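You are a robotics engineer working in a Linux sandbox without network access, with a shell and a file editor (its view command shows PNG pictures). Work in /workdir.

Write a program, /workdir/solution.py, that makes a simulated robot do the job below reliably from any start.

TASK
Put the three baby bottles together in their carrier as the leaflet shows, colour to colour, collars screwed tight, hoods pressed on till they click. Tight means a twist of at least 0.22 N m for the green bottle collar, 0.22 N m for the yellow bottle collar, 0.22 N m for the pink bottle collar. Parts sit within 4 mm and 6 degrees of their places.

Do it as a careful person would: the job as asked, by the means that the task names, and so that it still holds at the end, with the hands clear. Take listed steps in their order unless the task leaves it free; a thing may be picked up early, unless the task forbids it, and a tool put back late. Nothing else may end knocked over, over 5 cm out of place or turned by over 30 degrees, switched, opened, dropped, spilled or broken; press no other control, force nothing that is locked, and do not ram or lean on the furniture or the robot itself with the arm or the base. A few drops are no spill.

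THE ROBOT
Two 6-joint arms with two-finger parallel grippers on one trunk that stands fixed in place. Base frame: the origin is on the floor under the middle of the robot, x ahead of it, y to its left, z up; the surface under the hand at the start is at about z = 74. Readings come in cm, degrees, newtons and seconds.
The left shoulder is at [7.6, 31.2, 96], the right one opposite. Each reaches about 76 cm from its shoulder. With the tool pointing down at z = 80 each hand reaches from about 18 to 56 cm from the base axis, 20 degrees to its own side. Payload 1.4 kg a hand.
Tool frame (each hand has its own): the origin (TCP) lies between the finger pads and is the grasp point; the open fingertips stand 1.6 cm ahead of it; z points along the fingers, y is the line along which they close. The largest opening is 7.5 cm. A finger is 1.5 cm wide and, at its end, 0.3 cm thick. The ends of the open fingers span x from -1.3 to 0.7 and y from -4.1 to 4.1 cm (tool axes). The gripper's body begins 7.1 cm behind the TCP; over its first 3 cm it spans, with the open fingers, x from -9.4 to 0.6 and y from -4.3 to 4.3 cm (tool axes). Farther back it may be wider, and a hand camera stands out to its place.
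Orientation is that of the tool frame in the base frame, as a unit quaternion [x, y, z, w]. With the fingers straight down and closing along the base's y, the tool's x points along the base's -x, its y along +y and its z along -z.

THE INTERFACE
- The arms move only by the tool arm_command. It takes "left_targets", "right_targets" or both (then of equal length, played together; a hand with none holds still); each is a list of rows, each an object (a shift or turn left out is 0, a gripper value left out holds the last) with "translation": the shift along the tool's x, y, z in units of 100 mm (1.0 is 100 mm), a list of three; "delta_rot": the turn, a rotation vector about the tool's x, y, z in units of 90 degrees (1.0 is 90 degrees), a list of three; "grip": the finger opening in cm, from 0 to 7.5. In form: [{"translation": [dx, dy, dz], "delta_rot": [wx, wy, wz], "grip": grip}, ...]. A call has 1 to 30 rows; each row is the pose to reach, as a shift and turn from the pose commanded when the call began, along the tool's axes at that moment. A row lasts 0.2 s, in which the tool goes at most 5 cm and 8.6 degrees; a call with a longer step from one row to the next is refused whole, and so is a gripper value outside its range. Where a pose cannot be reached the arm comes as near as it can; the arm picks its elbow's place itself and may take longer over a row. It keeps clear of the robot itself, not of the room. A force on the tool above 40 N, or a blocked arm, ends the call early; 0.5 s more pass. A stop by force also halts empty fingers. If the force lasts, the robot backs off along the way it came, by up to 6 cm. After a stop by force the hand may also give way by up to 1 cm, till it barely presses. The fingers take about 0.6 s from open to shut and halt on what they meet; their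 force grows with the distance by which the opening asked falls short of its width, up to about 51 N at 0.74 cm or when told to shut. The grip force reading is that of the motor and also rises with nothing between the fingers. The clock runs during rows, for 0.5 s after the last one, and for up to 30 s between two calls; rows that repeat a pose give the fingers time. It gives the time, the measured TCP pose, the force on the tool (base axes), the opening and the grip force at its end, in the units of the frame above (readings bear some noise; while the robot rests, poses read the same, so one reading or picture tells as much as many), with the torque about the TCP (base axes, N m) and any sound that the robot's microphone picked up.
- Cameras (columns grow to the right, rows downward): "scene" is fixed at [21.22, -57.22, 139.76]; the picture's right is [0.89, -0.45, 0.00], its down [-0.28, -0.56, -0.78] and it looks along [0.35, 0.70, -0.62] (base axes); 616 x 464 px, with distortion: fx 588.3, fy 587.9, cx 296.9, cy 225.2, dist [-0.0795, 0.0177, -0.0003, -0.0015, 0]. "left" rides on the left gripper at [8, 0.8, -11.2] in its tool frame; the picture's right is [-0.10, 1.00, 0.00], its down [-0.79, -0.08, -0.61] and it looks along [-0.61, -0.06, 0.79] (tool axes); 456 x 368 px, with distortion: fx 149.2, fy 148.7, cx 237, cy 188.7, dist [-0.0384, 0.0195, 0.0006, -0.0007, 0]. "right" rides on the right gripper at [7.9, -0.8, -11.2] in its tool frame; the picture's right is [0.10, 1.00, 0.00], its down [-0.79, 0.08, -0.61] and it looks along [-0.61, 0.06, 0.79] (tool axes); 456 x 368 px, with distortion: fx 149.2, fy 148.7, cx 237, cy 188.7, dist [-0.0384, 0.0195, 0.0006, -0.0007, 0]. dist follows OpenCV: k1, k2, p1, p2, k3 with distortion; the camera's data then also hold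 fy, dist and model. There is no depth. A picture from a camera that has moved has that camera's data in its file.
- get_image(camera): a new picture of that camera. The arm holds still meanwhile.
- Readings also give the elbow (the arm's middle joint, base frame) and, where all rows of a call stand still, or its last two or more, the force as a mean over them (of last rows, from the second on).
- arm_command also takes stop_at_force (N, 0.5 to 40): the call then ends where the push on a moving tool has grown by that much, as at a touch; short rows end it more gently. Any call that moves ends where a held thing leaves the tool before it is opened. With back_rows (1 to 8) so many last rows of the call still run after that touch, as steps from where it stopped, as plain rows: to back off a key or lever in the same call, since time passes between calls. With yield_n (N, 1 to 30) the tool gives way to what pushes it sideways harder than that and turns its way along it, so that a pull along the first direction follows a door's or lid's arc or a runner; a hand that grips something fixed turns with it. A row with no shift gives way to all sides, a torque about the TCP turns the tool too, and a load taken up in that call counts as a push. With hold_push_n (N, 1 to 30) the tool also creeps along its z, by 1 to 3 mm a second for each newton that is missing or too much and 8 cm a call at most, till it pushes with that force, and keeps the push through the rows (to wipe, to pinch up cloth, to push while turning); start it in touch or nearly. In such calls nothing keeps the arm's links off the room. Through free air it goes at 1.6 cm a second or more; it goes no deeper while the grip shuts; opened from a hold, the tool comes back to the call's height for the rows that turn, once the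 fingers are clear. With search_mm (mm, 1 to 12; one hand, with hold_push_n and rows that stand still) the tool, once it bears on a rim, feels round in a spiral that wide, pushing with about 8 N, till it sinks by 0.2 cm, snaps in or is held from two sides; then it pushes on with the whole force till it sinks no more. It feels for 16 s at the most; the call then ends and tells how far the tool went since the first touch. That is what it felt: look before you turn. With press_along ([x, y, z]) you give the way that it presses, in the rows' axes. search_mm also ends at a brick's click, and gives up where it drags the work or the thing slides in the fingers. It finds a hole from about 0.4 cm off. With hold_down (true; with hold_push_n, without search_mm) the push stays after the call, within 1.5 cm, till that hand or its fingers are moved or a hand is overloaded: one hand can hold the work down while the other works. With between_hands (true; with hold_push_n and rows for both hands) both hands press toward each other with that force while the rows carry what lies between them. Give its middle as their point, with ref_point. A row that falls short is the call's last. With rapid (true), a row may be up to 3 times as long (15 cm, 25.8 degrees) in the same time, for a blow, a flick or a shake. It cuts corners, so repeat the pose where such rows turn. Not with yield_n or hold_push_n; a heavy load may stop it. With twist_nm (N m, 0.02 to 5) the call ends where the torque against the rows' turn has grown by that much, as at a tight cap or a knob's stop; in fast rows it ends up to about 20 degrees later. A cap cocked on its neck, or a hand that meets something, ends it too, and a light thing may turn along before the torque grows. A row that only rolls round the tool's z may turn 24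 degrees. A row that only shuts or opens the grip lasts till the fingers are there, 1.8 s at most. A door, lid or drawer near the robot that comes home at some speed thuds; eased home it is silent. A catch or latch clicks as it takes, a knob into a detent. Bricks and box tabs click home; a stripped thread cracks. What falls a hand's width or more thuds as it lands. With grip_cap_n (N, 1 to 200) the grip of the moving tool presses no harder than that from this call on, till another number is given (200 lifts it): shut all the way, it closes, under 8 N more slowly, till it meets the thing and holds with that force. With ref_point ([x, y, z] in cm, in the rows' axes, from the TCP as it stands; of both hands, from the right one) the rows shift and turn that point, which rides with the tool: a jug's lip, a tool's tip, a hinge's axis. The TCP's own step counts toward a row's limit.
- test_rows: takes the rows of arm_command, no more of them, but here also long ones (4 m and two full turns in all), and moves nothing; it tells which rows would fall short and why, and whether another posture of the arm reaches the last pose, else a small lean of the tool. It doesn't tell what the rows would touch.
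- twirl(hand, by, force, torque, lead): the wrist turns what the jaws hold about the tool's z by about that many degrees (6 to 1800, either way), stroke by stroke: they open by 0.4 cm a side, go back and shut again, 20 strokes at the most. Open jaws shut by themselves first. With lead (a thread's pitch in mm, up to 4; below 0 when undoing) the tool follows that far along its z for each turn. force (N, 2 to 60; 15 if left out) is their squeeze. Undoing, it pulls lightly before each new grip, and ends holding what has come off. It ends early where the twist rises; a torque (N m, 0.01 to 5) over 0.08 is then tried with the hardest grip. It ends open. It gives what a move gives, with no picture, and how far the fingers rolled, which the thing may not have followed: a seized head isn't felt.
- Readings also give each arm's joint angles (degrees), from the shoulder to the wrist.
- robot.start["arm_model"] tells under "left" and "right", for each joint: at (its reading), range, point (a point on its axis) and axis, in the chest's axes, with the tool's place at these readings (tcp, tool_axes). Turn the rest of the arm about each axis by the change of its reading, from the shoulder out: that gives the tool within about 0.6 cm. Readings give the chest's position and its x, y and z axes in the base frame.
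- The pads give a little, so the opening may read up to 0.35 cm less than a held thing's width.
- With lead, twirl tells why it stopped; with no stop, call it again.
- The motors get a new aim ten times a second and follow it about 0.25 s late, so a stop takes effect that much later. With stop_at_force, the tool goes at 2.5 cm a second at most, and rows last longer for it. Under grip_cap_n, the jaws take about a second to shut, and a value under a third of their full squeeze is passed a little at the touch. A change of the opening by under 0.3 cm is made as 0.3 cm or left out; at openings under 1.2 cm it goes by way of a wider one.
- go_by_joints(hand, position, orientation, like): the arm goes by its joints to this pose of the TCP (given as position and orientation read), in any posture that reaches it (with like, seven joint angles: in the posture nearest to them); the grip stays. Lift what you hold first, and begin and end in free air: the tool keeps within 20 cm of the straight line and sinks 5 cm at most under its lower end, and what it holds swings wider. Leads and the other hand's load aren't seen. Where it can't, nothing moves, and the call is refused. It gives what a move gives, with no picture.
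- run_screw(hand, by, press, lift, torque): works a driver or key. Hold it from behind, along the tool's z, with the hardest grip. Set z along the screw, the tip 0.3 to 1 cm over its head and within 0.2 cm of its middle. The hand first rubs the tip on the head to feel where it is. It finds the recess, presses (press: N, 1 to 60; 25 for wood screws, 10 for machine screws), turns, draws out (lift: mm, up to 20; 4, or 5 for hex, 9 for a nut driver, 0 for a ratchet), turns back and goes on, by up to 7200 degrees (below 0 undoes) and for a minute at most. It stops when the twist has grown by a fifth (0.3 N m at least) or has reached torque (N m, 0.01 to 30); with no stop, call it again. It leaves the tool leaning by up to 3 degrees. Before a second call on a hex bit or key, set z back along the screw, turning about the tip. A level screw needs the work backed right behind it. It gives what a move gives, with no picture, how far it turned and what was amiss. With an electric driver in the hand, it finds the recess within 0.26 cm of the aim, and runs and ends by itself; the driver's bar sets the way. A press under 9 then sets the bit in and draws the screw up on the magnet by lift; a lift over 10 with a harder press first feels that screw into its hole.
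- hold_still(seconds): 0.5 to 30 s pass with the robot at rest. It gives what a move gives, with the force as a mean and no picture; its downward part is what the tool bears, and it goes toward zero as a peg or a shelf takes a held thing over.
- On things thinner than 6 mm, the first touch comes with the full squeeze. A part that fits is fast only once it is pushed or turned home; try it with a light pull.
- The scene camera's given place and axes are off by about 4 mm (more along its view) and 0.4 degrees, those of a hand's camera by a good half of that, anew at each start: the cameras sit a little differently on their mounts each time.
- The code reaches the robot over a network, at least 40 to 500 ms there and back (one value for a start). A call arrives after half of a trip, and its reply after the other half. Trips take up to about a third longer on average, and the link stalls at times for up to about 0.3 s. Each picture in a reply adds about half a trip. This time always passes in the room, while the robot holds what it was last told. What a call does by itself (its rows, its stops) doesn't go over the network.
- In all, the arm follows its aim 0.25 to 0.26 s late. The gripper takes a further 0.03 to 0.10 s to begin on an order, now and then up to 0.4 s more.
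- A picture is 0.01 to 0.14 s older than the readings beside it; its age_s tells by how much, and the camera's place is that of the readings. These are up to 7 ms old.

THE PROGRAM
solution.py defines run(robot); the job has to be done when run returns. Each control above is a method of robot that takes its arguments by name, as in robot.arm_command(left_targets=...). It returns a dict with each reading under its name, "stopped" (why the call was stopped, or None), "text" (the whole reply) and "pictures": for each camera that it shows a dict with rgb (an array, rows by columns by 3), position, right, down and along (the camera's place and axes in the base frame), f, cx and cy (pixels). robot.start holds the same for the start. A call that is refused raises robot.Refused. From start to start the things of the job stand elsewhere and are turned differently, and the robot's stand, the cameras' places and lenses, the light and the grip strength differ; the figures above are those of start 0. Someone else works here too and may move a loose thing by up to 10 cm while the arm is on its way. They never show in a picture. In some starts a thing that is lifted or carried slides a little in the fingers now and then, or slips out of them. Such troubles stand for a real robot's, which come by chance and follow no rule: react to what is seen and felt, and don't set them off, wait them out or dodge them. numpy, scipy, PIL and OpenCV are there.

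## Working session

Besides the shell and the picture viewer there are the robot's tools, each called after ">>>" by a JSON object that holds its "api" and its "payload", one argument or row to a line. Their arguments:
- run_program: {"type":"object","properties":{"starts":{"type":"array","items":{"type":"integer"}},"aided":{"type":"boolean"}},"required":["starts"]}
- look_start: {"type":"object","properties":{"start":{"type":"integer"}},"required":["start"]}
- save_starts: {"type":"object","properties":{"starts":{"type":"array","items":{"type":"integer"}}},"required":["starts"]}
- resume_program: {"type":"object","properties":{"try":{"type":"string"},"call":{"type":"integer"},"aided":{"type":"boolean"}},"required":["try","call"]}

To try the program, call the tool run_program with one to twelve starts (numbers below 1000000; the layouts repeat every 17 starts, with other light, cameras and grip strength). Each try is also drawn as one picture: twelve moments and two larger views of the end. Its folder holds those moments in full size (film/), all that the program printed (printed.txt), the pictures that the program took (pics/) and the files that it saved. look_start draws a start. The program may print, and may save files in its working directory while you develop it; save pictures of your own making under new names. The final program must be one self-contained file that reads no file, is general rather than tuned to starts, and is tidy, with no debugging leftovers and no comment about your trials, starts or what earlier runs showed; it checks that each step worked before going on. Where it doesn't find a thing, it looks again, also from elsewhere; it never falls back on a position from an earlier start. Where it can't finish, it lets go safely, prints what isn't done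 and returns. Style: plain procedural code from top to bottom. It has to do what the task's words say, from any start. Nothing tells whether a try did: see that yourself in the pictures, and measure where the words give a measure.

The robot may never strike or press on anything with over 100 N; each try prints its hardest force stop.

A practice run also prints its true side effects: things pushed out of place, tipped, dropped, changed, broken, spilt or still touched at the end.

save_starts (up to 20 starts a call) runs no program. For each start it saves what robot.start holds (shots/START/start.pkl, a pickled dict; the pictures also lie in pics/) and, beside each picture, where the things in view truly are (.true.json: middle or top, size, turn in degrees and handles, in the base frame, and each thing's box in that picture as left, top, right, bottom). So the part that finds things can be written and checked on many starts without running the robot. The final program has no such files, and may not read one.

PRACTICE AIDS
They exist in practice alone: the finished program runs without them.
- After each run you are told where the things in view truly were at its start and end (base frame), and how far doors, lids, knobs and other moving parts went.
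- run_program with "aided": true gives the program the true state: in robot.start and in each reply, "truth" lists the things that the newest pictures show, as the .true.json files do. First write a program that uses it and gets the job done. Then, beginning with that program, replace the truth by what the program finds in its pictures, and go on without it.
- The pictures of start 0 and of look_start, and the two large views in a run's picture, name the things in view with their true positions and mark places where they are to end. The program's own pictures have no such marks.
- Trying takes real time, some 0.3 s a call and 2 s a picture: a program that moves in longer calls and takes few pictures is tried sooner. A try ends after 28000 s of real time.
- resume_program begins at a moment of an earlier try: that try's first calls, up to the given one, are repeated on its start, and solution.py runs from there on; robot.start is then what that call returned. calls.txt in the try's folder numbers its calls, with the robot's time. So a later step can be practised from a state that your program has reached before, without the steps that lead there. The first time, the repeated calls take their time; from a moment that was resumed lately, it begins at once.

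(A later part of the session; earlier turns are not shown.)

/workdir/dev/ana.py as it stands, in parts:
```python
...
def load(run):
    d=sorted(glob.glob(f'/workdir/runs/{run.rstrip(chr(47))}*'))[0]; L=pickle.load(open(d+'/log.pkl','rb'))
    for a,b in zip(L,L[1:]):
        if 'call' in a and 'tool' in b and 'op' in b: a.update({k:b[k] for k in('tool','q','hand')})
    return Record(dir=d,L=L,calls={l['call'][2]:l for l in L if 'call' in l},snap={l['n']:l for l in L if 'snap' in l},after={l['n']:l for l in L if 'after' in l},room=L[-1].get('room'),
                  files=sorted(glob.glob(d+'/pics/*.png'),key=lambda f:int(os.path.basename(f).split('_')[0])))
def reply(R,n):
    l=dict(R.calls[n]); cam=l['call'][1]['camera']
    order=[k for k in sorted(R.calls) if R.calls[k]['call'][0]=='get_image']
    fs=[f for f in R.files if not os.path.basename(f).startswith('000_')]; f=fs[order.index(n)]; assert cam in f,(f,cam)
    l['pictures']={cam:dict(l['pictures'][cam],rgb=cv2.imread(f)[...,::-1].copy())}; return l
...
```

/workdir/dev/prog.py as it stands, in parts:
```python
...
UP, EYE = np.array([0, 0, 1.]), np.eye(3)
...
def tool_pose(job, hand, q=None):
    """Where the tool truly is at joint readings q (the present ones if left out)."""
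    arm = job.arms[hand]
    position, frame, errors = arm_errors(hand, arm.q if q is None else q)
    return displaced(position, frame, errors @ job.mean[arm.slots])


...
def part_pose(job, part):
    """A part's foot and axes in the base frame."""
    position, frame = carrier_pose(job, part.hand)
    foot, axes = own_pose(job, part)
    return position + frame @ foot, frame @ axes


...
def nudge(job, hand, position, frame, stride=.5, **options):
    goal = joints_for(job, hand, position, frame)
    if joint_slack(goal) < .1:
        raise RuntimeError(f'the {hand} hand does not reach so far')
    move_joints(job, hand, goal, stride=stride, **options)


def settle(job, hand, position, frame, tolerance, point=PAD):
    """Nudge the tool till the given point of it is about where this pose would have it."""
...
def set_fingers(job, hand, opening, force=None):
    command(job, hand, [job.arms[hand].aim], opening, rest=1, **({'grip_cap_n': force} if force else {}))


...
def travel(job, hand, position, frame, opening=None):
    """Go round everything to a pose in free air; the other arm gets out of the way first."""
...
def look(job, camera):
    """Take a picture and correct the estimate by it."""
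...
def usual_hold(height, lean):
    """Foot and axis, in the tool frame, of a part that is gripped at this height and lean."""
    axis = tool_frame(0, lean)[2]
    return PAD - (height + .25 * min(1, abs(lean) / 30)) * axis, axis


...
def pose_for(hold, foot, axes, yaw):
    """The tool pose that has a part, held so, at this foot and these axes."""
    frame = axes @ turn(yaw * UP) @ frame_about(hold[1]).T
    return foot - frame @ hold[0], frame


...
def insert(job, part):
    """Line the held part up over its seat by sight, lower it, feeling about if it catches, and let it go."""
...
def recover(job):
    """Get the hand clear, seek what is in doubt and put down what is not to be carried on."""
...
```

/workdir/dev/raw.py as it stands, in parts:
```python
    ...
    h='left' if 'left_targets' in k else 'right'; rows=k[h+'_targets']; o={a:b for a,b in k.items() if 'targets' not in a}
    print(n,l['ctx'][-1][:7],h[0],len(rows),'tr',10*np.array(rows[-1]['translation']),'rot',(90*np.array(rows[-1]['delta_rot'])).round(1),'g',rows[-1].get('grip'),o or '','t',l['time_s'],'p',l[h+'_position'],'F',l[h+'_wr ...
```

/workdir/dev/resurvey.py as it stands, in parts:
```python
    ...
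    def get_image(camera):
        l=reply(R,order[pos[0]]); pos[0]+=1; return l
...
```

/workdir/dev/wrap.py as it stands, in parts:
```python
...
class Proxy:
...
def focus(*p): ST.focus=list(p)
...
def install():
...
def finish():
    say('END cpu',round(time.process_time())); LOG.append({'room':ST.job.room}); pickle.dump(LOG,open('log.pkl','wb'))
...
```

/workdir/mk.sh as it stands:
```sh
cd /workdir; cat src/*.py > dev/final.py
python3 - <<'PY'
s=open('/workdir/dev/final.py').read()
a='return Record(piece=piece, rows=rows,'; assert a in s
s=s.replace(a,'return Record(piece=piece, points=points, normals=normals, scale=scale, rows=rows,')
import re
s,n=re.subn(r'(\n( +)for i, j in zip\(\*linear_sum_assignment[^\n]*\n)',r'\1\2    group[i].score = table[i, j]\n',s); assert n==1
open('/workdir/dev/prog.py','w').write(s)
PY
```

```bash
cd /workdir; cat src/h_task.py
```

```text
# ---------------------------------------------------------------- what handling does to the estimate

def take_hold(job, part, hand):
    """Take in that the fingers have shut on a part and centred it between them."""
    height = GRIP[part.kind].height
    hand_over(job, part, hand)
    shake(job, part, [.04, .3, .04, 2, 1])
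    if part.kind == 'teat':
        job.mean[part.slots[5]] = .11
        loosen(job, part.slots[5:], [.05])
    foot, axes = own_pose(job, part)
    rows = np.zeros((2, len(job.mean)))
    rows[0, part.slots[[1, 3]]], rows[1, part.slots[3]] = (1, -np.radians(height)), -1
    pin(job, rows, [-(foot + height * axes[:, 2])[1], -np.degrees(axes[1, 2])], [.03, .7])
    part.over, part.play = None, SLIDING * [1, 1, 1, 1, 2.5 if part.kind == 'vent' else 1]


def leave_on_seat(job, part):
    """Take in that a part has been let go over its seat."""
    foot, axes = seat_pose(job, part.kind, part.target)
    restate(job, part, None, foot, axes[:, 2], part_twists(job, part.target))
    shake(job, part, SEATED / 2)
    part.over, part.play, part.seen, part.doubted = part.target, SEATED, False, False
    part.seatings += 1


def merge(job, part):
    """From now on a seated part counts as one with its bottle; the bottle stands level in its ring."""
    target = part.target
    if part.kind == 'bottle':
        part.rest, part.play, part.over = TABLE + POCKET_FLOOR, STANDING, None
        (foot, axes), twists = part_pose(job, part), part_twists(job, part)
        rows = np.vstack([twists[2] + np.cross(twists[3:].T, foot)[:, 2], np.degrees(twists[3:5])])
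        pin(job, rows, np.r_[part.rest - foot[2], np.degrees(np.cross(axes[:, 2], UP)[:2])], UNEVEN[2:5])
        part.pieces['ring'] = part.colour, -POCKET_FLOOR
        job.targets[part.colour] = part
    else:
        target.pieces[part.kind] = part.colour, SEAT[part.kind].height
    job.parts.remove(target if part.kind == 'bottle' else part)


def sits_right(job, part):
    """Whether a part has been seen on its seat, straight and all the way down."""
    if not part.over or not part.seen or part.doubted:
        return False
    (foot, axes), (own_foot, own_axes) = seat_pose(job, part.kind, part.over), part_pose(job, part)
    miss, tilt = own_foot - foot, angle_between(own_axes[:, 2], axes[:, 2])
    if part.kind == 'vent':  # only its top shows, and once that is down the neck centres it
        miss += GRIP['vent'].height * (own_axes[:, 2] - axes[:, 2])
        return np.hypot(*miss[:2]) < .9 and miss[2] < .7
    return np.hypot(*miss[:2]) < .4 and miss[2] < .5 and tilt < SEAT[part.kind].tilt * (.5 + .5 * part.seatings)


# ---------------------------------------------------------------- handling parts

# Shifts (along the hand and across it) that are tried in turn when a part catches on its way in.
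FEELS = [(0, 0), (.2, 0), (-.2, 0), (0, .2), (0, -.2), (.35, 0), (-.35, 0)]
COLLAR_TRAVEL, COLLAR_TURN = .5, 600        # how far a collar sinks, and about how far it turns
SCREW_PUSH, TIGHT_TWIST = 16, .3


def confirm(job, hand, part, place):
    """Look, and make sure that the part is still about at this place."""
    look(job, hand)
    if misfits(part, .22):
        doubt(job, part)
    if part.doubted:
        raise RuntimeError(f'{name(part)} is not to be seen where it was')
    if np.linalg.norm(part_pose(job, part)[0] - place) > 1.5:
        raise RuntimeError(f'{name(part)} has moved')


def confirm_held(job, part):
    if job.arms[part.hand].opening < .5:
        raise RuntimeError(f'{name(part)} is not in the fingers')


def pick(job, part, plan):
    """Take a part and lift it out, unless it turns out to sit right already."""
    stance, grip, place = plan.stance, GRIP[part.kind], part_pose(job, part)[0]
    hand = stance.hand

    def pose(height):
        position, frame = pose_for(stance.hold, *part_pose(job, part), stance.yaw)
        return position + height * stance.way, frame

    travel(job, hand, *pose(grip.lift), opening=grip.width + ROOM_TO_TAKE)
    confirm(job, hand, part, place)
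    if sits_right(job, part):
        return
    if not fits(part, 0):
        doubt(job, part)
        raise RuntimeError(f'{name(part)} does not show')
    settle(job, hand, *pose(grip.lift), .6)
    for height in (.6 * grip.lift, .5):
        nudge(job, hand, *pose(height), stop_at_force=20)
    for height in (0, .15, .3):
        confirm(job, hand, part, place)
        settle(job, hand, *pose(height), .13)
        set_fingers(job, hand, 0, grip.force)
        if abs(job.arms[hand].opening - grip.width) < .38:
            break
        set_fingers(job, hand, grip.width + ROOM_TO_TAKE)
        shake(job, part, part.play / 3)
    else:
        doubt(job, part)
        raise RuntimeError(f'the fingers missed {name(part)}')
    foot, axes = part_pose(job, part)
    if part.kind == 'vent' and is_upright(axes) and not part.over:
        job.sockets[part] = foot
    take_hold(job, part, hand)
    part.detour, job.snapped = plan.detour, False
    withdraw(job, hand, (grip.lift - 1) * stance.way)
    shake(job, part, part.play / 5)
    look(job, hand)
    look(job, 'scene')
    confirm_held(job, part)


def let_go(job, hand, width):
    """Open the fingers, rise clear and look at how the part has come to rest."""
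    set_fingers(job, hand, width + ROOM_TO_LEAVE)
    withdraw(job, hand, 3.5 * UP)
    look(job, hand)


def set_down(job, part):
    """Put the held part down at the first of its resting poses that the hand can get to."""
    hand, grip = part.hand, GRIP[part.kind]
    lying = abs(actual_hold(job, part)[1][2]) < .65

    def hold():
        return standing_hold(part.kind, actual_hold(job, part)) if is_upright(axes) else actual_hold(job, part)

    poses, stance = part.detour + resting_poses(job, part, lying), None
    while poses and not stance:
        foot, axes = poses.pop(0)
        stance = cheapest(stances(job, hand, hold(), foot, axes, grip.width + ROOM_TO_LEAVE, obstacles(job), 3).values())
    if not stance:
        raise RuntimeError(f'there is no room to put {name(part)} down')
    clear = 5.2 if part.kind == 'vent' and is_upright(axes) else 1
    travel(job, hand, *pose_for(hold(), foot + (clear + 2) * UP, axes, stance.yaw))
    look(job, hand)
    confirm_held(job, part)
    settle(job, hand, *pose_for(hold(), foot + (clear + .5) * UP, axes, stance.yaw), .2, hold()[0])
    if lower(job, hand, *pose_for(hold(), foot, axes, stance.yaw), np.arange(clear, -.3, -.6)) > 1:
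        part.detour = poses
        raise RuntimeError(f'{name(part)} meets something on the way down')
    relax(job, hand)
    put_at(job, part, foot, axes, .5)
    part.relays, part.detour, part.styles_tried = part.relays + 1, [], []
    let_go(job, hand, grip.width)


def insert(job, part):
    """Line the held part up over its seat by sight, lower it, feeling about if it catches, and let it go."""
    hand, target, seat, width = part.hand, part.target, SEAT[part.kind], GRIP[part.kind].width
    place = part_pose(job, target)[0]
    stance = cheapest(stances(job, hand, actual_hold(job, part), *seat_pose(job, part.kind, target),
                              width + ROOM_TO_LEAVE, obstacles(job, [target]), seat.hover).values())
    if not stance:
        part.detour = resting_poses(job, part, False)
        raise RuntimeError(f'{name(part)} can not be seated as it is held')

    def pose(above, shift=(0, 0)):
        position, frame = pose_for(actual_hold(job, part), *seat_pose(job, part.kind, target, above), stance.yaw)
        return position + np.cross(frame[:, 1], UP) * shift[0] + frame[:, 1] * shift[1], frame

    travel(job, hand, *pose(seat.hover))
    look(job, 'scene')
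    confirm(job, hand, target, place)
    confirm_held(job, part)
    settle(job, hand, *pose(seat.hover), .35, actual_hold(job, part)[0])
    nudge(job, hand, *pose(seat.last + .3), stop_at_force=20)
    for shift in FEELS:
        confirm(job, hand, target, place)
        confirm_held(job, part)
        settle(job, hand, *pose(seat.last, shift), seat.tolerance, actual_hold(job, part)[0])
        reached = lower(job, hand, *pose(0, shift), seat.steps)
        shake_carrier(job, .06)
        if reached < seat.home:
            break
        shake(job, part, part.play / 3)
        nudge(job, hand, *pose(seat.last))
    else:
        part.detour = resting_poses(job, part, False)
        raise RuntimeError(f'{name(part)} catches on the way in')
    if part.kind == 'collar':
        press(job, hand, [tool_pose(job, hand)], 12)
    relax(job, hand)
    leave_on_seat(job, part)
    let_go(job, hand, width)
    look(job, 'scene')
    if not sits_right(job, part):
        raise RuntimeError(f'{name(part)} does not sit right')


def screw(job, bottle):
    """Turn a collar in strokes till it is tight, pressing so that the bottle can't spin."""
    stroke, place = plan_stroke(job, bottle), part_pose(job, bottle)[0]
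    hand, arm, width = stroke.hand, job.arms[stroke.hand], GRIP['collar'].width

    def pose(angle, above=0):
        foot, axes = part_pose(job, bottle)
        return pose_for(stroke.hold, foot + (bottle.pieces['collar'][1] + above) * axes[:, 2], axes, stroke.yaw - angle)

    def sweep(start, end):
        return [pose(angle) for angle in np.linspace(start, end, 2 + int(abs(end - start) / 7.6))[1:]]

    travel(job, hand, *pose(0, 4), opening=width + ROOM_TO_LEAVE)
    confirm(job, hand, bottle, place)
    settle(job, hand, *pose(0, 4), .4)
    for above in (2, .3):
        nudge(job, hand, *pose(0, above), stop_at_force=20)
    while not bottle.tight:
        if bottle.turned > 3 * COLLAR_TURN:
            raise RuntimeError(f'the {bottle.colour} collar does not get tight')
        confirm(job, hand, bottle, place)
        settle(job, hand, *pose(0), .12)
        set_fingers(job, hand, 0, 40)
        if abs(arm.opening - width) > .5:
            raise RuntimeError(f'the fingers missed the {bottle.colour} collar')
        angle, lead, push = 0, arm.lead, SCREW_PUSH + 6 * ramp(bottle.turned, 700, 900)
        press(job, hand, [pose(0)], push)
        while angle < stroke.span and not bottle.tight:
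            step = min(stroke.span - angle, 30 if bottle.turned < .9 * COLLAR_TURN else 15)
            press(job, hand, sweep(angle, angle + step), push, stride=4)
            angle, bottle.turned = angle + step, bottle.turned + step
            bottle.twists.append(arm.torque[2])
            bottle.tight = bottle.turned > .75 * COLLAR_TURN and arm.torque[2] - np.median(bottle.twists[:12]) > TIGHT_TWIST
        bottle.pieces['collar'] = bottle.colour, SEAT['collar'].height - COLLAR_TRAVEL * min(1, bottle.turned / COLLAR_TURN)
        shake_carrier(job, .06)
        relax(job, hand)
        set_fingers(job, hand, width + ROOM_TO_LEAVE)
        if not bottle.tight:
            command(job, hand, [joints_for(job, hand, *back) + lead for back in sweep(angle, 0)], stride=4)
    withdraw(job, hand, 3 * UP)
    return True


def press_hood(job, bottle):
    """Press on the top of a hood with the shut fingers till it clicks."""
    if job.snapped:
        return True
    stance, place = plan_press(job, bottle), part_pose(job, bottle)[0]
    hand = stance.hand

    def pose(above):
        return pose_for(stance.hold, *seat_pose(job, 'hood', bottle, above), stance.yaw)

    travel(job, hand, *pose(3))
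    confirm(job, hand, bottle, place)
    set_fingers(job, hand, 0, 20)
    settle(job, hand, *pose(1), .15)
    lower(job, hand, *pose(0), (.3, -.2, -.7, -1.2))
    for force in range(12, 40, 5):
        if not job.snapped:
            press(job, hand, [pose(0)], force, rest=2)
    shake_carrier(job, .06)
    relax(job, hand)
    withdraw(job, hand, 2 * UP)
    if not job.snapped:
        raise RuntimeError(f'the {bottle.colour} hood did not click')
    return True


# ---------------------------------------------------------------- after trouble

def note_slip(job, part):
    """Take in that a part has left the fingers: it has fallen on its seat or has to be sought."""
    foot = part_pose(job, part)[0]
    if np.hypot(*(foot - part_pose(job, part.target)[0])[:2]) < 1.5:
        leave_on_seat(job, part)
    else:
        put_at(job, part, np.r_[foot[:2], part.rest], EYE)
        doubt(job, part)
    part.detour = []


def back_out(job, hand):
    """Let go of what is not being carried, and rise straight up till the hand and its load are clear."""
    arm, load = job.arms[hand], held_by(job, hand)
    if load:
        set_fingers(job, hand, 0, GRIP[load.kind].force)
        shake(job, load, load.play / 2)
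        if arm.opening < .5:
            note_slip(job, load)
    else:
        set_fingers(job, hand, arm.asked or arm.opening + ROOM_TO_LEAVE)
    position, frame = tool_pose(job, hand)
    points, cylinders = hand_points(job, arm.opening, held_by(job, hand)), obstacles(job)
    for rise in range(13):
        q = joints_for(job, hand, position + rise * UP, frame)
        if joint_slack(q) < .1 or clearance(job, arm_points(job, hand, q, points), cylinders) > 1.2:
            break
    if rise:
        withdraw(job, hand, (rise - 1) * UP)


def recover(job):
    """Get the hand clear, seek what is in doubt and put down what is not to be carried on."""
    if job.upset and job.working:
        back_out(job, job.working)
    job.upset = None
    if any(part.doubted for part in job.parts):
        survey(job)
    for part in job.parts:
        if part.doubted and part.over:  # it is nowhere on the table, so it may be on its seat still
            leave_on_seat(job, part)
        if part.hand and part.detour:
            set_down(job, part)


def attempt(job, action, *arguments):
    """Try an action once. Returns whether it has done what it is for."""
    try:
        recover(job)
        return action(job, *arguments)
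    except RuntimeError as trouble:
        print('Trouble:', trouble)
        job.upset = trouble
        return False


def insist(job, action, *arguments):
    """Try an action till it works; after some tries the last trouble is raised."""
    if not any(attempt(job, action, *arguments) for _ in range(5)):
        raise job.upset


# ---------------------------------------------------------------- the job

MOST_TRIES = 12


def new_job(robot):
    job = Record(robot=robot, reply=robot.start, mean=np.zeros(0), cov=np.zeros((0, 0)), arms={}, cameras={},
                 parts=[], targets={}, sockets={}, room=np.full(ROOM_SIZE, 99.), spread=None,
                 surveys=0, working=None, snapped=False, upset=None)
    job.cameras['scene'] = add_unknowns(job, SCENE_CAMERA_SPREAD)
    for hand in SIDE:
        job.cameras[hand] = add_unknowns(job, HAND_CAMERA_SPREAD)
        job.arms[hand] = Record(slots=add_unknowns(job, ARM_SPREAD), q=np.zeros(6), asked=OPEN)
    for kind in ('ring',) + STEPS:
        for colour in {'vent': ['blue'] * 3, 'teat': ['white'] * 3}.get(kind, COLOURS):
            job.parts.append(Record(kind=kind, colour=colour, pieces={kind: (colour, 0)}, slots=add_unknowns(job, UNEVEN),
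                                    rest=TABLE + STAND_FLOOR * (kind == 'vent'), known=False, doubted=False, seen=False,
                                    shown=0, fit=0, hand=None, over=None, target=None, detour=[], relays=0, seatings=0, tries=0, styles_tried=[],
                                    turned=0, twists=[], tight=False))
    read(job, robot.start)
    for arm in job.arms.values():
        aim_afresh(arm)
    return job


def find_everything(job):
    """Survey the table, and note what else stands on it."""
    pictures = survey(job)
    for part in job.parts:
        if part.doubted:
            raise RuntimeError(f'{name(part)} is not to be found')
    map_room(job, pictures)
    feet = {part: part_pose(job, part)[0] for part in job.parts}
    job.spread = ConvexHull([foot[:2] for foot in feet.values()]).equations
    job.sockets = {part: foot for part, foot in feet.items() if part.kind == 'vent'}
    job.targets = {ring.colour: ring for ring in sorted(feet, key=lambda part: -feet[part][0]) if ring.kind == 'ring'}
    return True


def plan_and_pick(job, part, aside=False):
    for needed in (part, part.target):
        if needed.doubted:
            raise RuntimeError(f'{name(needed)} is not to be found')
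    plan = plan_grip(job, part, aside)
    part.styles_tried.append(plan.style)
    pick(job, part, plan)


def move_aside(job, part):
    plan_and_pick(job, part, aside=True)
    set_down(job, part)


def bring_on(job, part):
    """Bring a part one leg nearer to its seat. Returns whether it sits there."""
    if not part.hand and not sits_right(job, part):
        plan_and_pick(job, part)
    if part.hand:
        (set_down if part.detour else insert)(job, part)
    return sits_right(job, part)


def clear_the_way(job):
    """Move the parts aside that the bottles in the carrier would shield."""
    for part in job.parts:
        if part.kind in STEPS[2:] and not part.relays and will_be_blocked(job, part):
            part.target = job.targets.get(part.colour, next(iter(job.targets.values())))
            attempt(job, move_aside, part)


def next_part(job, kind):
    """The part of this kind to go on with, given its target; None once all are seated.
    The far bottle is served first, and a part that keeps failing waits for the others."""
    open_targets = [target for target in job.targets.values() if kind not in target.pieces]
    parts = [part for part in job.parts if part.kind == kind and part not in job.targets.values()]
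    for part in parts:
        taken = [other.over for other in parts if other is not part]
        part.target = part.over or next(target for target in open_targets if target not in taken
                                        and (target.colour == part.colour or part.colour not in COLOURS))
    return min(parts, default=None, key=lambda part: (
        not part.hand, not part.over, part.tries // 3, open_targets.index(part.target), part_pose(job, part)[0][0]))


def carry_out(job, kind):
    """Do one step of the leaflet on all three bottles."""
    finish = {'collar': screw, 'hood': press_hood}.get(kind)
    while part := next_part(job, kind):
        if kind == 'bottle' and not part.tries:
            clear_the_way(job)
        part.tries += 1
        if part.tries > MOST_TRIES:
            raise RuntimeError(f'{name(part)} does not get onto its seat')
        if attempt(job, bring_on, part):
            merge(job, part)
            if finish:
                insist(job, finish, part.target)


def stand_back(job):
    """Put down whatever is held, and take the hands away."""
    for part in job.parts:
        if part.hand:
            set_down(job, part)
    for hand in SIDE:
        park(job, hand)
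    return True


def run(robot):
    job, left = new_job(robot), list(STEPS)
    try:
        insist(job, find_everything)
        for kind in STEPS:
            carry_out(job, kind)
            left.remove(kind)
        print('All three bottles are put together.')
    except RuntimeError as trouble:
        print(f'Not done: the {"s, ".join(left)}s ({trouble}).')
    if not any(attempt(job, stand_back) for _ in range(3)):
        print('The hands could not be taken away.')
```

```bash
cd /workdir; sh mk.sh; grep -n "STEP\|FORCED\|LANDED\|TROUBLE\|sought\|plan\|SURVEY" runs/041_start28*/trace.txt | head -40; python3 -c "
import pickle
L=pickle.load(open('runs/041_start28/log.pkl','rb'))
" 2>&1 | tail -1; ls runs | tail -12; cat dev/ana.py
```

```text
10:20 SURVEY [('rg', 0.83), ('ry', 0.6), ('rp', 0.9), ('bg', 0.87), ('by', 0.86), ('bp', 0.93), ('vb', 0.99), ('vb', 0.97), ('vb', 0.91), ('tw', 0.98), ('tw', 0.96), ('tw', 0.94), ('cg', 0.76), ('cy', 0.93), ('cp', 0.87), ('hg', 0.88), ('hy', 0.94), ('hp', 0.96)]
11:20 STEP bottle
13:20  plan left lean 10 yaw 0 way [0. 0. 1.] cost 0.0 at [35.07 28.59 73.99] detour []
26:50 STEP bottle
28:50  plan left lean 25 yaw 345 way [0. 0. 1.] cost 0.8 at [58.98 16.89 73.99] detour []
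34:61 FORCED DROP bottle [34. 10. 74.] 8 0
35:67  LANDED (array([26.5, 16.8, 76.7]), 90)
36:67 TROUBLE forced drop
37:67 STEP bottle
50:88   sought yellow bottle [32.34 14.26 76.73] lying 156 centre [27.21 16.51 76.74] true (array([26.5, 16.8, 76.7]), 90)
51:88 SURVEY [('by', 0.77)]
53:88  plan left lean -90 yaw 180 way [0. 0. 1.] cost 10.5 at [32.34 14.26 76.73] lying 156 detour ['[45.96 26.04 76.7 ] lying 135']
59:107 TROUBLE the fingers missed the yellow bottle
60:107 STEP bottle
71:130   sought yellow bottle [24.91 17.4  76.72] lying -19 centre [30.19 15.53 76.72] true (array([26.7, 16.9, 76.6]), 91)
72:130 SURVEY [('by', 0.83)]
75:130 TROUBLE no hand can take the yellow bottle to its place
76:130 STEP bottle
87:152   sought yellow bottle [24.94 17.36 76.71] lying -19 centre [30.22 15.51 76.72] true (array([26.7, 16.9, 76.6]), 91)
88:152 SURVEY [('by', 0.83)]
90:152  plan left lean 20 yaw 315 way [0. 0. 1.] cost 0.5 at [38.44  2.57 73.95] detour []
103:185 STEP bottle
105:185  plan right lean -90 yaw 180 way [0. 0. 1.] cost 15.0 at [24.93 17.36 76.71] lying -19 detour ['[37.96  5.96 76.7 ] lying -135']
111:211 TROUBLE the fingers missed the yellow bottle
112:211 STEP bottle
123:237   sought yellow bottle [24.85 17.39 76.72] lying -20 centre [30.13 15.51 76.73] true (array([26.6, 16.9, 76.6]), 91)
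124:237 SURVEY [('by', 0.81)]
126:237  plan right lean -90 yaw 180 way [0. 0. 1.] cost 16.6 at [24.85 17.39 76.72] lying -20 detour ['[37.96  5.96 76.7 ] lying -135']
132:262 TROUBLE the fingers missed the yellow bottle
133:262 STEP bottle
144:288   sought yellow bottle [32.55 14.7  76.72] lying 161 centre [27.25 16.52 76.73] true (array([26.6, 16.8, 76.7]), 90)
145:288 SURVEY [('by', 0.82)]
147:288  plan left lean -90 yaw 180 way [0. 0. 1.] cost 12.1 at [32.55 14.7  76.72] lying 161 detour ['[41.96 29.96 76.7 ] lying -135']
153:305 TROUBLE the fingers missed the yellow bottle
154:305 STEP bottle
165:328   sought yellow bottle [32.59 14.72 76.7 ] lying 160 centre [27.31 16.59 76.7 ] true (array([26.7, 16.9, 76.6]), 91)
166:328 SURVEY [('by', 0.83)]
168:328  plan left lean -90 yaw 180 way [0. 0. 1.] cost 13.5 at [32.59 14.72 76.7 ] lying 160 detour ['[41.96 29.96 76.7 ] lying -135']
174:344 TROUBLE the fingers missed the yellow bottle
175:344 STEP bottle
039_start3
039_start6
039_start8
040_start18
040_start21
040_start24
040_start26
041_start19
041_start22
041_start28
041_start29
042_start28
import sys,pickle,glob,os; sys.path.insert(0,'/workdir/dev')
from prog import *
import prog, vis0, vis1
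np.set_printoptions(precision=2,suppress=True,linewidth=220)
def load(run):
    d=sorted(glob.glob(f'/workdir/runs/{run.rstrip(chr(47))}*'))[0]; L=pickle.load(open(d+'/log.pkl','rb'))
    for a,b in zip(L,L[1:]):
        if 'call' in a and 'tool' in b and 'op' in b: a.update({k:b[k] for k in('tool','q','hand')})
    return Record(dir=d,L=L,calls={l['call'][2]:l for l in L if 'call' in l},snap={l['n']:l for l in L if 'snap' in l},after={l['n']:l for l in L if 'after' in l},room=L[-1].get('room'),
                  files=sorted(glob.glob(d+'/pics/*.png'),key=lambda f:int(os.path.basename(f).split('_')[0])))
def reply(R,n):
    l=dict(R.calls[n]); cam=l['call'][1]['camera']
    order=[k for k in sorted(R.calls) if R.calls[k]['call'][0]=='get_image']
    fs=[f for f in R.files if not os.path.basename(f).startswith('000_')]; f=fs[order.index(n)]; assert cam in f,(f,cam)
    l['pictures']={cam:dict(l['pictures'][cam],rgb=cv2.imread(f)[...,::-1].copy())}; return l
def job_at(R,n,which='snap'):
    job=pickle.loads((R.snap if which=='snap' else R.after)[n][which]); job.room=R.room; l=reply(R,n); job.robot=Record(get_image=lambda camera:l); return job,l
def crop(pic,S,centre,half,s,dots=True):
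    u,v=project(pic,np.array(centre)); u0,v0=int(u)-half,int(v)-half
    M=np.array([[s,0,-(u0-.5)*s-.5],[0,s,-(v0-.5)*s-.5]],float)
    im=cv2.warpAffine(pic.image.astype(np.uint8),M,(int(2*half*s),)*2,flags=cv2.INTER_CUBIC)
    if dots:
      for x in S:
        for p,c,o in zip(project(pic,x.points),x.clarity,x.offset):
            q=M@np.r_[p,1]; cv2.circle(im,(int(round(q[0])),int(round(q[1]))),1,(255,255,255) if c>.5 and abs(o)<.5 else (0,0,255) if c<=.5 else (255,0,0) if o>0 else (0,255,255),-1)
    return im
def sightings(job,pic,reach=3):
    pic.eye,pic.axes,ct=camera_pose(job,pic); parts=[p for p in job.parts if p.known]; P=pieces_of(job,parts)
    return [s for s in (measure_piece(job,pic,P,p,part_twists(job,p.part)-ct,reach) for p in P if p.kind!='ring' or len(p.part.pieces)==1) if s]
def view(run,ns,size=480,cols=4,half=None,dz=0,out='view/a.png',dots=True):
    R=load(run); ims=[]
    for n in ns:
        job,l=job_at(R,n,'after'); pic=take_picture(job,l['call'][1]['camera']); S=sightings(job,pic)
        c=tool_pose(job,job.working or 'left')[0]+[0,0,dz]; h=half or 60
        im=crop(pic,S,c,h,size/2/h,dots); cv2.putText(im,str(n),(5,20),0,.7,(255,255,255),2); ims.append(im)
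    vis0.sheet(ims,cols,out)
if __name__=='__main__':
    a=sys.argv; view(a[1],[int(x) for x in a[4:]],half=int(a[2]),dz=float(a[3]))
```

```bash
cd /workdir; cat > dev/exp_pivot.py <<'E'
import sys,glob,pickle; sys.path.insert(0,'/workdir/dev')
import wrap, prog
from prog import *
def run(robot):
    wrap.install(); L=pickle.load(open('/workdir/runs/041_start28/log.pkl','rb'))
    l=[l for l in L if 'step' in l and l['n']==67][-1]; job=pickle.loads(l['step']); job.room=L[-1]['room']; job.robot=wrap.Proxy(robot); wrap.ST.n=67; wrap.ST.job=job
    prog.recover(job)
    part=[p for p in job.parts if p.kind=='bottle' and p.colour=='yellow'][0]; hand='left'; wrap.focus(part)
    foot,axis=usual_hold(10.2,-90); hold=(foot-[0,0,.7],axis)
    def pose(h):
        p,f=pose_for(hold,*part_pose(job,part),180); return p+h*UP,f
    def tell(tag):
        job.robot.get_image(camera=hand); t=[t for t in wrap.ST.truth if t['name'].startswith('yellow sl')]
        print(tag,'op',job.arms[hand].opening,'gf',job.reply[hand+'_grip_force'],'tcp',tool_pose(job,hand)[0].round(1),[(x['centre'],x['tilt']) for x in t])
    try:
        prog.travel(job,hand,*pose(5),opening=5.6); prog.look(job,hand); nudge(job,hand,*pose(2)); prog.look(job,hand); prog.settle(job,hand,*pose(0),.13)
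        p,f=pose(0); set_fingers(job,hand,0,8); tell('shut')
        def go(q,**k):
            try: nudge(job,hand,q,f,**k)
            except RuntimeError as e: print(str(e)[:90])
        go(p+3*UP); tell('up3'); go(p+12*UP+[8,0,0],stride=1); go(p+12*UP+[8,0,0]); tell('up12')
        for F in (6,4,3,2,1.5,1):
            try: set_fingers(job,hand,0,F)
            except RuntimeError as e: print(str(e)[:90])
            job.robot.hold_still(seconds=2); tell(f'F{F}')
        job.robot.hold_still(seconds=10); tell('later')
        set_fingers(job,hand,0,15); tell('tight')
    except Exception as e: print(repr(e))
    wrap.finish()
E
cat solution.py
```

```text
import sys; sys.path.insert(0,'/workdir/dev')
from exp_pivot import run
```

>>> {"api": "resume_program", "payload": {
  "try": "041_start28",
  "call": 67,
  "aided": true
}}

```text
start 28: the program ran to its end; ended at 196 s after 28 calls; force stops 1, the hardest at 40 N; side effects: dc yellow bottle is still touched; picture: runs/043_start28/film.png
truly, at the start (base frame, cm): bottle carrier middle [48.0, 10.0, 75.9], turned -90.0 degrees; green sleeved bottle middle [34.3, 28.9, 79.6], turned 122.0 degrees; vent tube middle [41.8, 44.6, 79.3], turned -98.0 degrees; teat middle [47.5, -7.9, 76.1], turned 147.0 degrees; yellow sleeved bottle middle [58.3, 17.3, 79.6], turned 59.0 degrees; vent tube middle [48.3, 43.7, 79.3], turned -98.0 degrees; teat middle [37.6, 16.9, 76.1], turned 48.0 degrees; pink sleeved bottle middle [37.8, 2.9, 79.6], turned 119.0 degrees; vent tube middle [54.7, 42.8, 79.3], turned -98.0 degrees; teat middle [29.9, -18.1, 76.1], turned 139.0 degrees; green bottle collar middle [30.7, -32.9, 75.3], turned -167.0 degrees; green bottle hood middle [37.1, -24.1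, 76.0], turned -99.0 degrees; yellow bottle collar middle [36.5, -7.3, 75.3], turned -148.0 degrees; yellow bottle hood middle [57.8, 3.5, 76.0], turned -152.0 degrees; pink bottle collar middle [56.3, -10.8, 75.3], turned -127.0 degrees; pink bottle hood middle [51.0, -19.4, 76.0], turned 164.0 degrees
truly, at the end (base frame, cm): bottle carrier middle [48.0, 10.0, 75.9], turned -90.0 degrees; green sleeved bottle middle [48.0, 18.0, 80.3], turned 106.0 degrees; vent tube middle [41.8, 44.6, 79.3], turned -98.0 degrees; teat middle [47.5, -7.9, 76.1], turned 147.0 degrees; yellow sleeved bottle middle [26.9, 16.8, 76.7], turned 67.0 degrees; vent tube middle [48.3, 43.7, 79.3], turned -98.0 degrees; teat middle [37.6, 16.9, 76.1], turned 48.0 degrees; pink sleeved bottle middle [37.8, 2.9, 79.6], turned 119.0 degrees; vent tube middle [54.7, 42.8, 79.3], turned -98.0 degrees; teat middle [29.9, -18.1, 76.1], turned 139.0 degrees; green bottle collar middle [30.7, -32.9, 75.3], turned -167.0 degrees; green bottle hood middle [37.1, -24.1, 76.0], turned -99.0 degrees; yellow bottle collar middle [36.5, -7.3, 75.3], turned -148.0 degrees; yellow bottle hood middle [57.8, 3.5, 76.0], turned -152.0 degrees; pink bottle collar middle [56.3, -10.8, 75.3], turned -127.0 degrees; pink bottle hood middle [51.0, -19.4, 76.0], turned 164.0 degrees
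RuntimeError('the left arm was stopped: stopped in row 1 (left hand): the force on the tool passed its limit at 40 N (the readings are from after the stop); the commanded pose is now the measured one')
```

```bash
cd /workdir; cat runs/043_start28/trace.txt | cut -c1-260; ls runs/043_start28/pics | tail
```

```text
67  back_out left
68  SLIP bottle [33.59 10.39 82.09]
68  DOUBT yellow bottle
71   look scene 
73   look left 
75   look left 
77   look left 
79   look left 
82   look right  stray ry:34/0.3
84   look right 
86   look right 
88   look right  stray ry:55/0.2
88   sought yellow bottle [32.44 14.47 76.73] lying 158 centre [27.26 16.59 76.73] true (array([26.5, 16.8, 76.7]), 90)
88 SURVEY [('by', 0.68)]
91   look left bottle 88/0.96 tilt 90.0/90 e[ 0.76 -0.21  0.04]
93   look left bottle 75/0.87 tilt 90.0/90 e[ 0.76 -0.21  0.04]
95 TEXT ["left joints allow a turn about the tool's z of: [70.0, -110.0]", 'stops so far: 1, the hardest at 40 N', 'stopped in row 1 (left hand): the force on the tool passed its limit at 40 N (the readings are from after the stop); the commanded pose is now t
95 END cpu 14
106_right.json
106_right.png
108_right.json
108_right.png
111_right.json
111_right.png
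115_left.json
115_left.png
117_left.json
117_left.png
```

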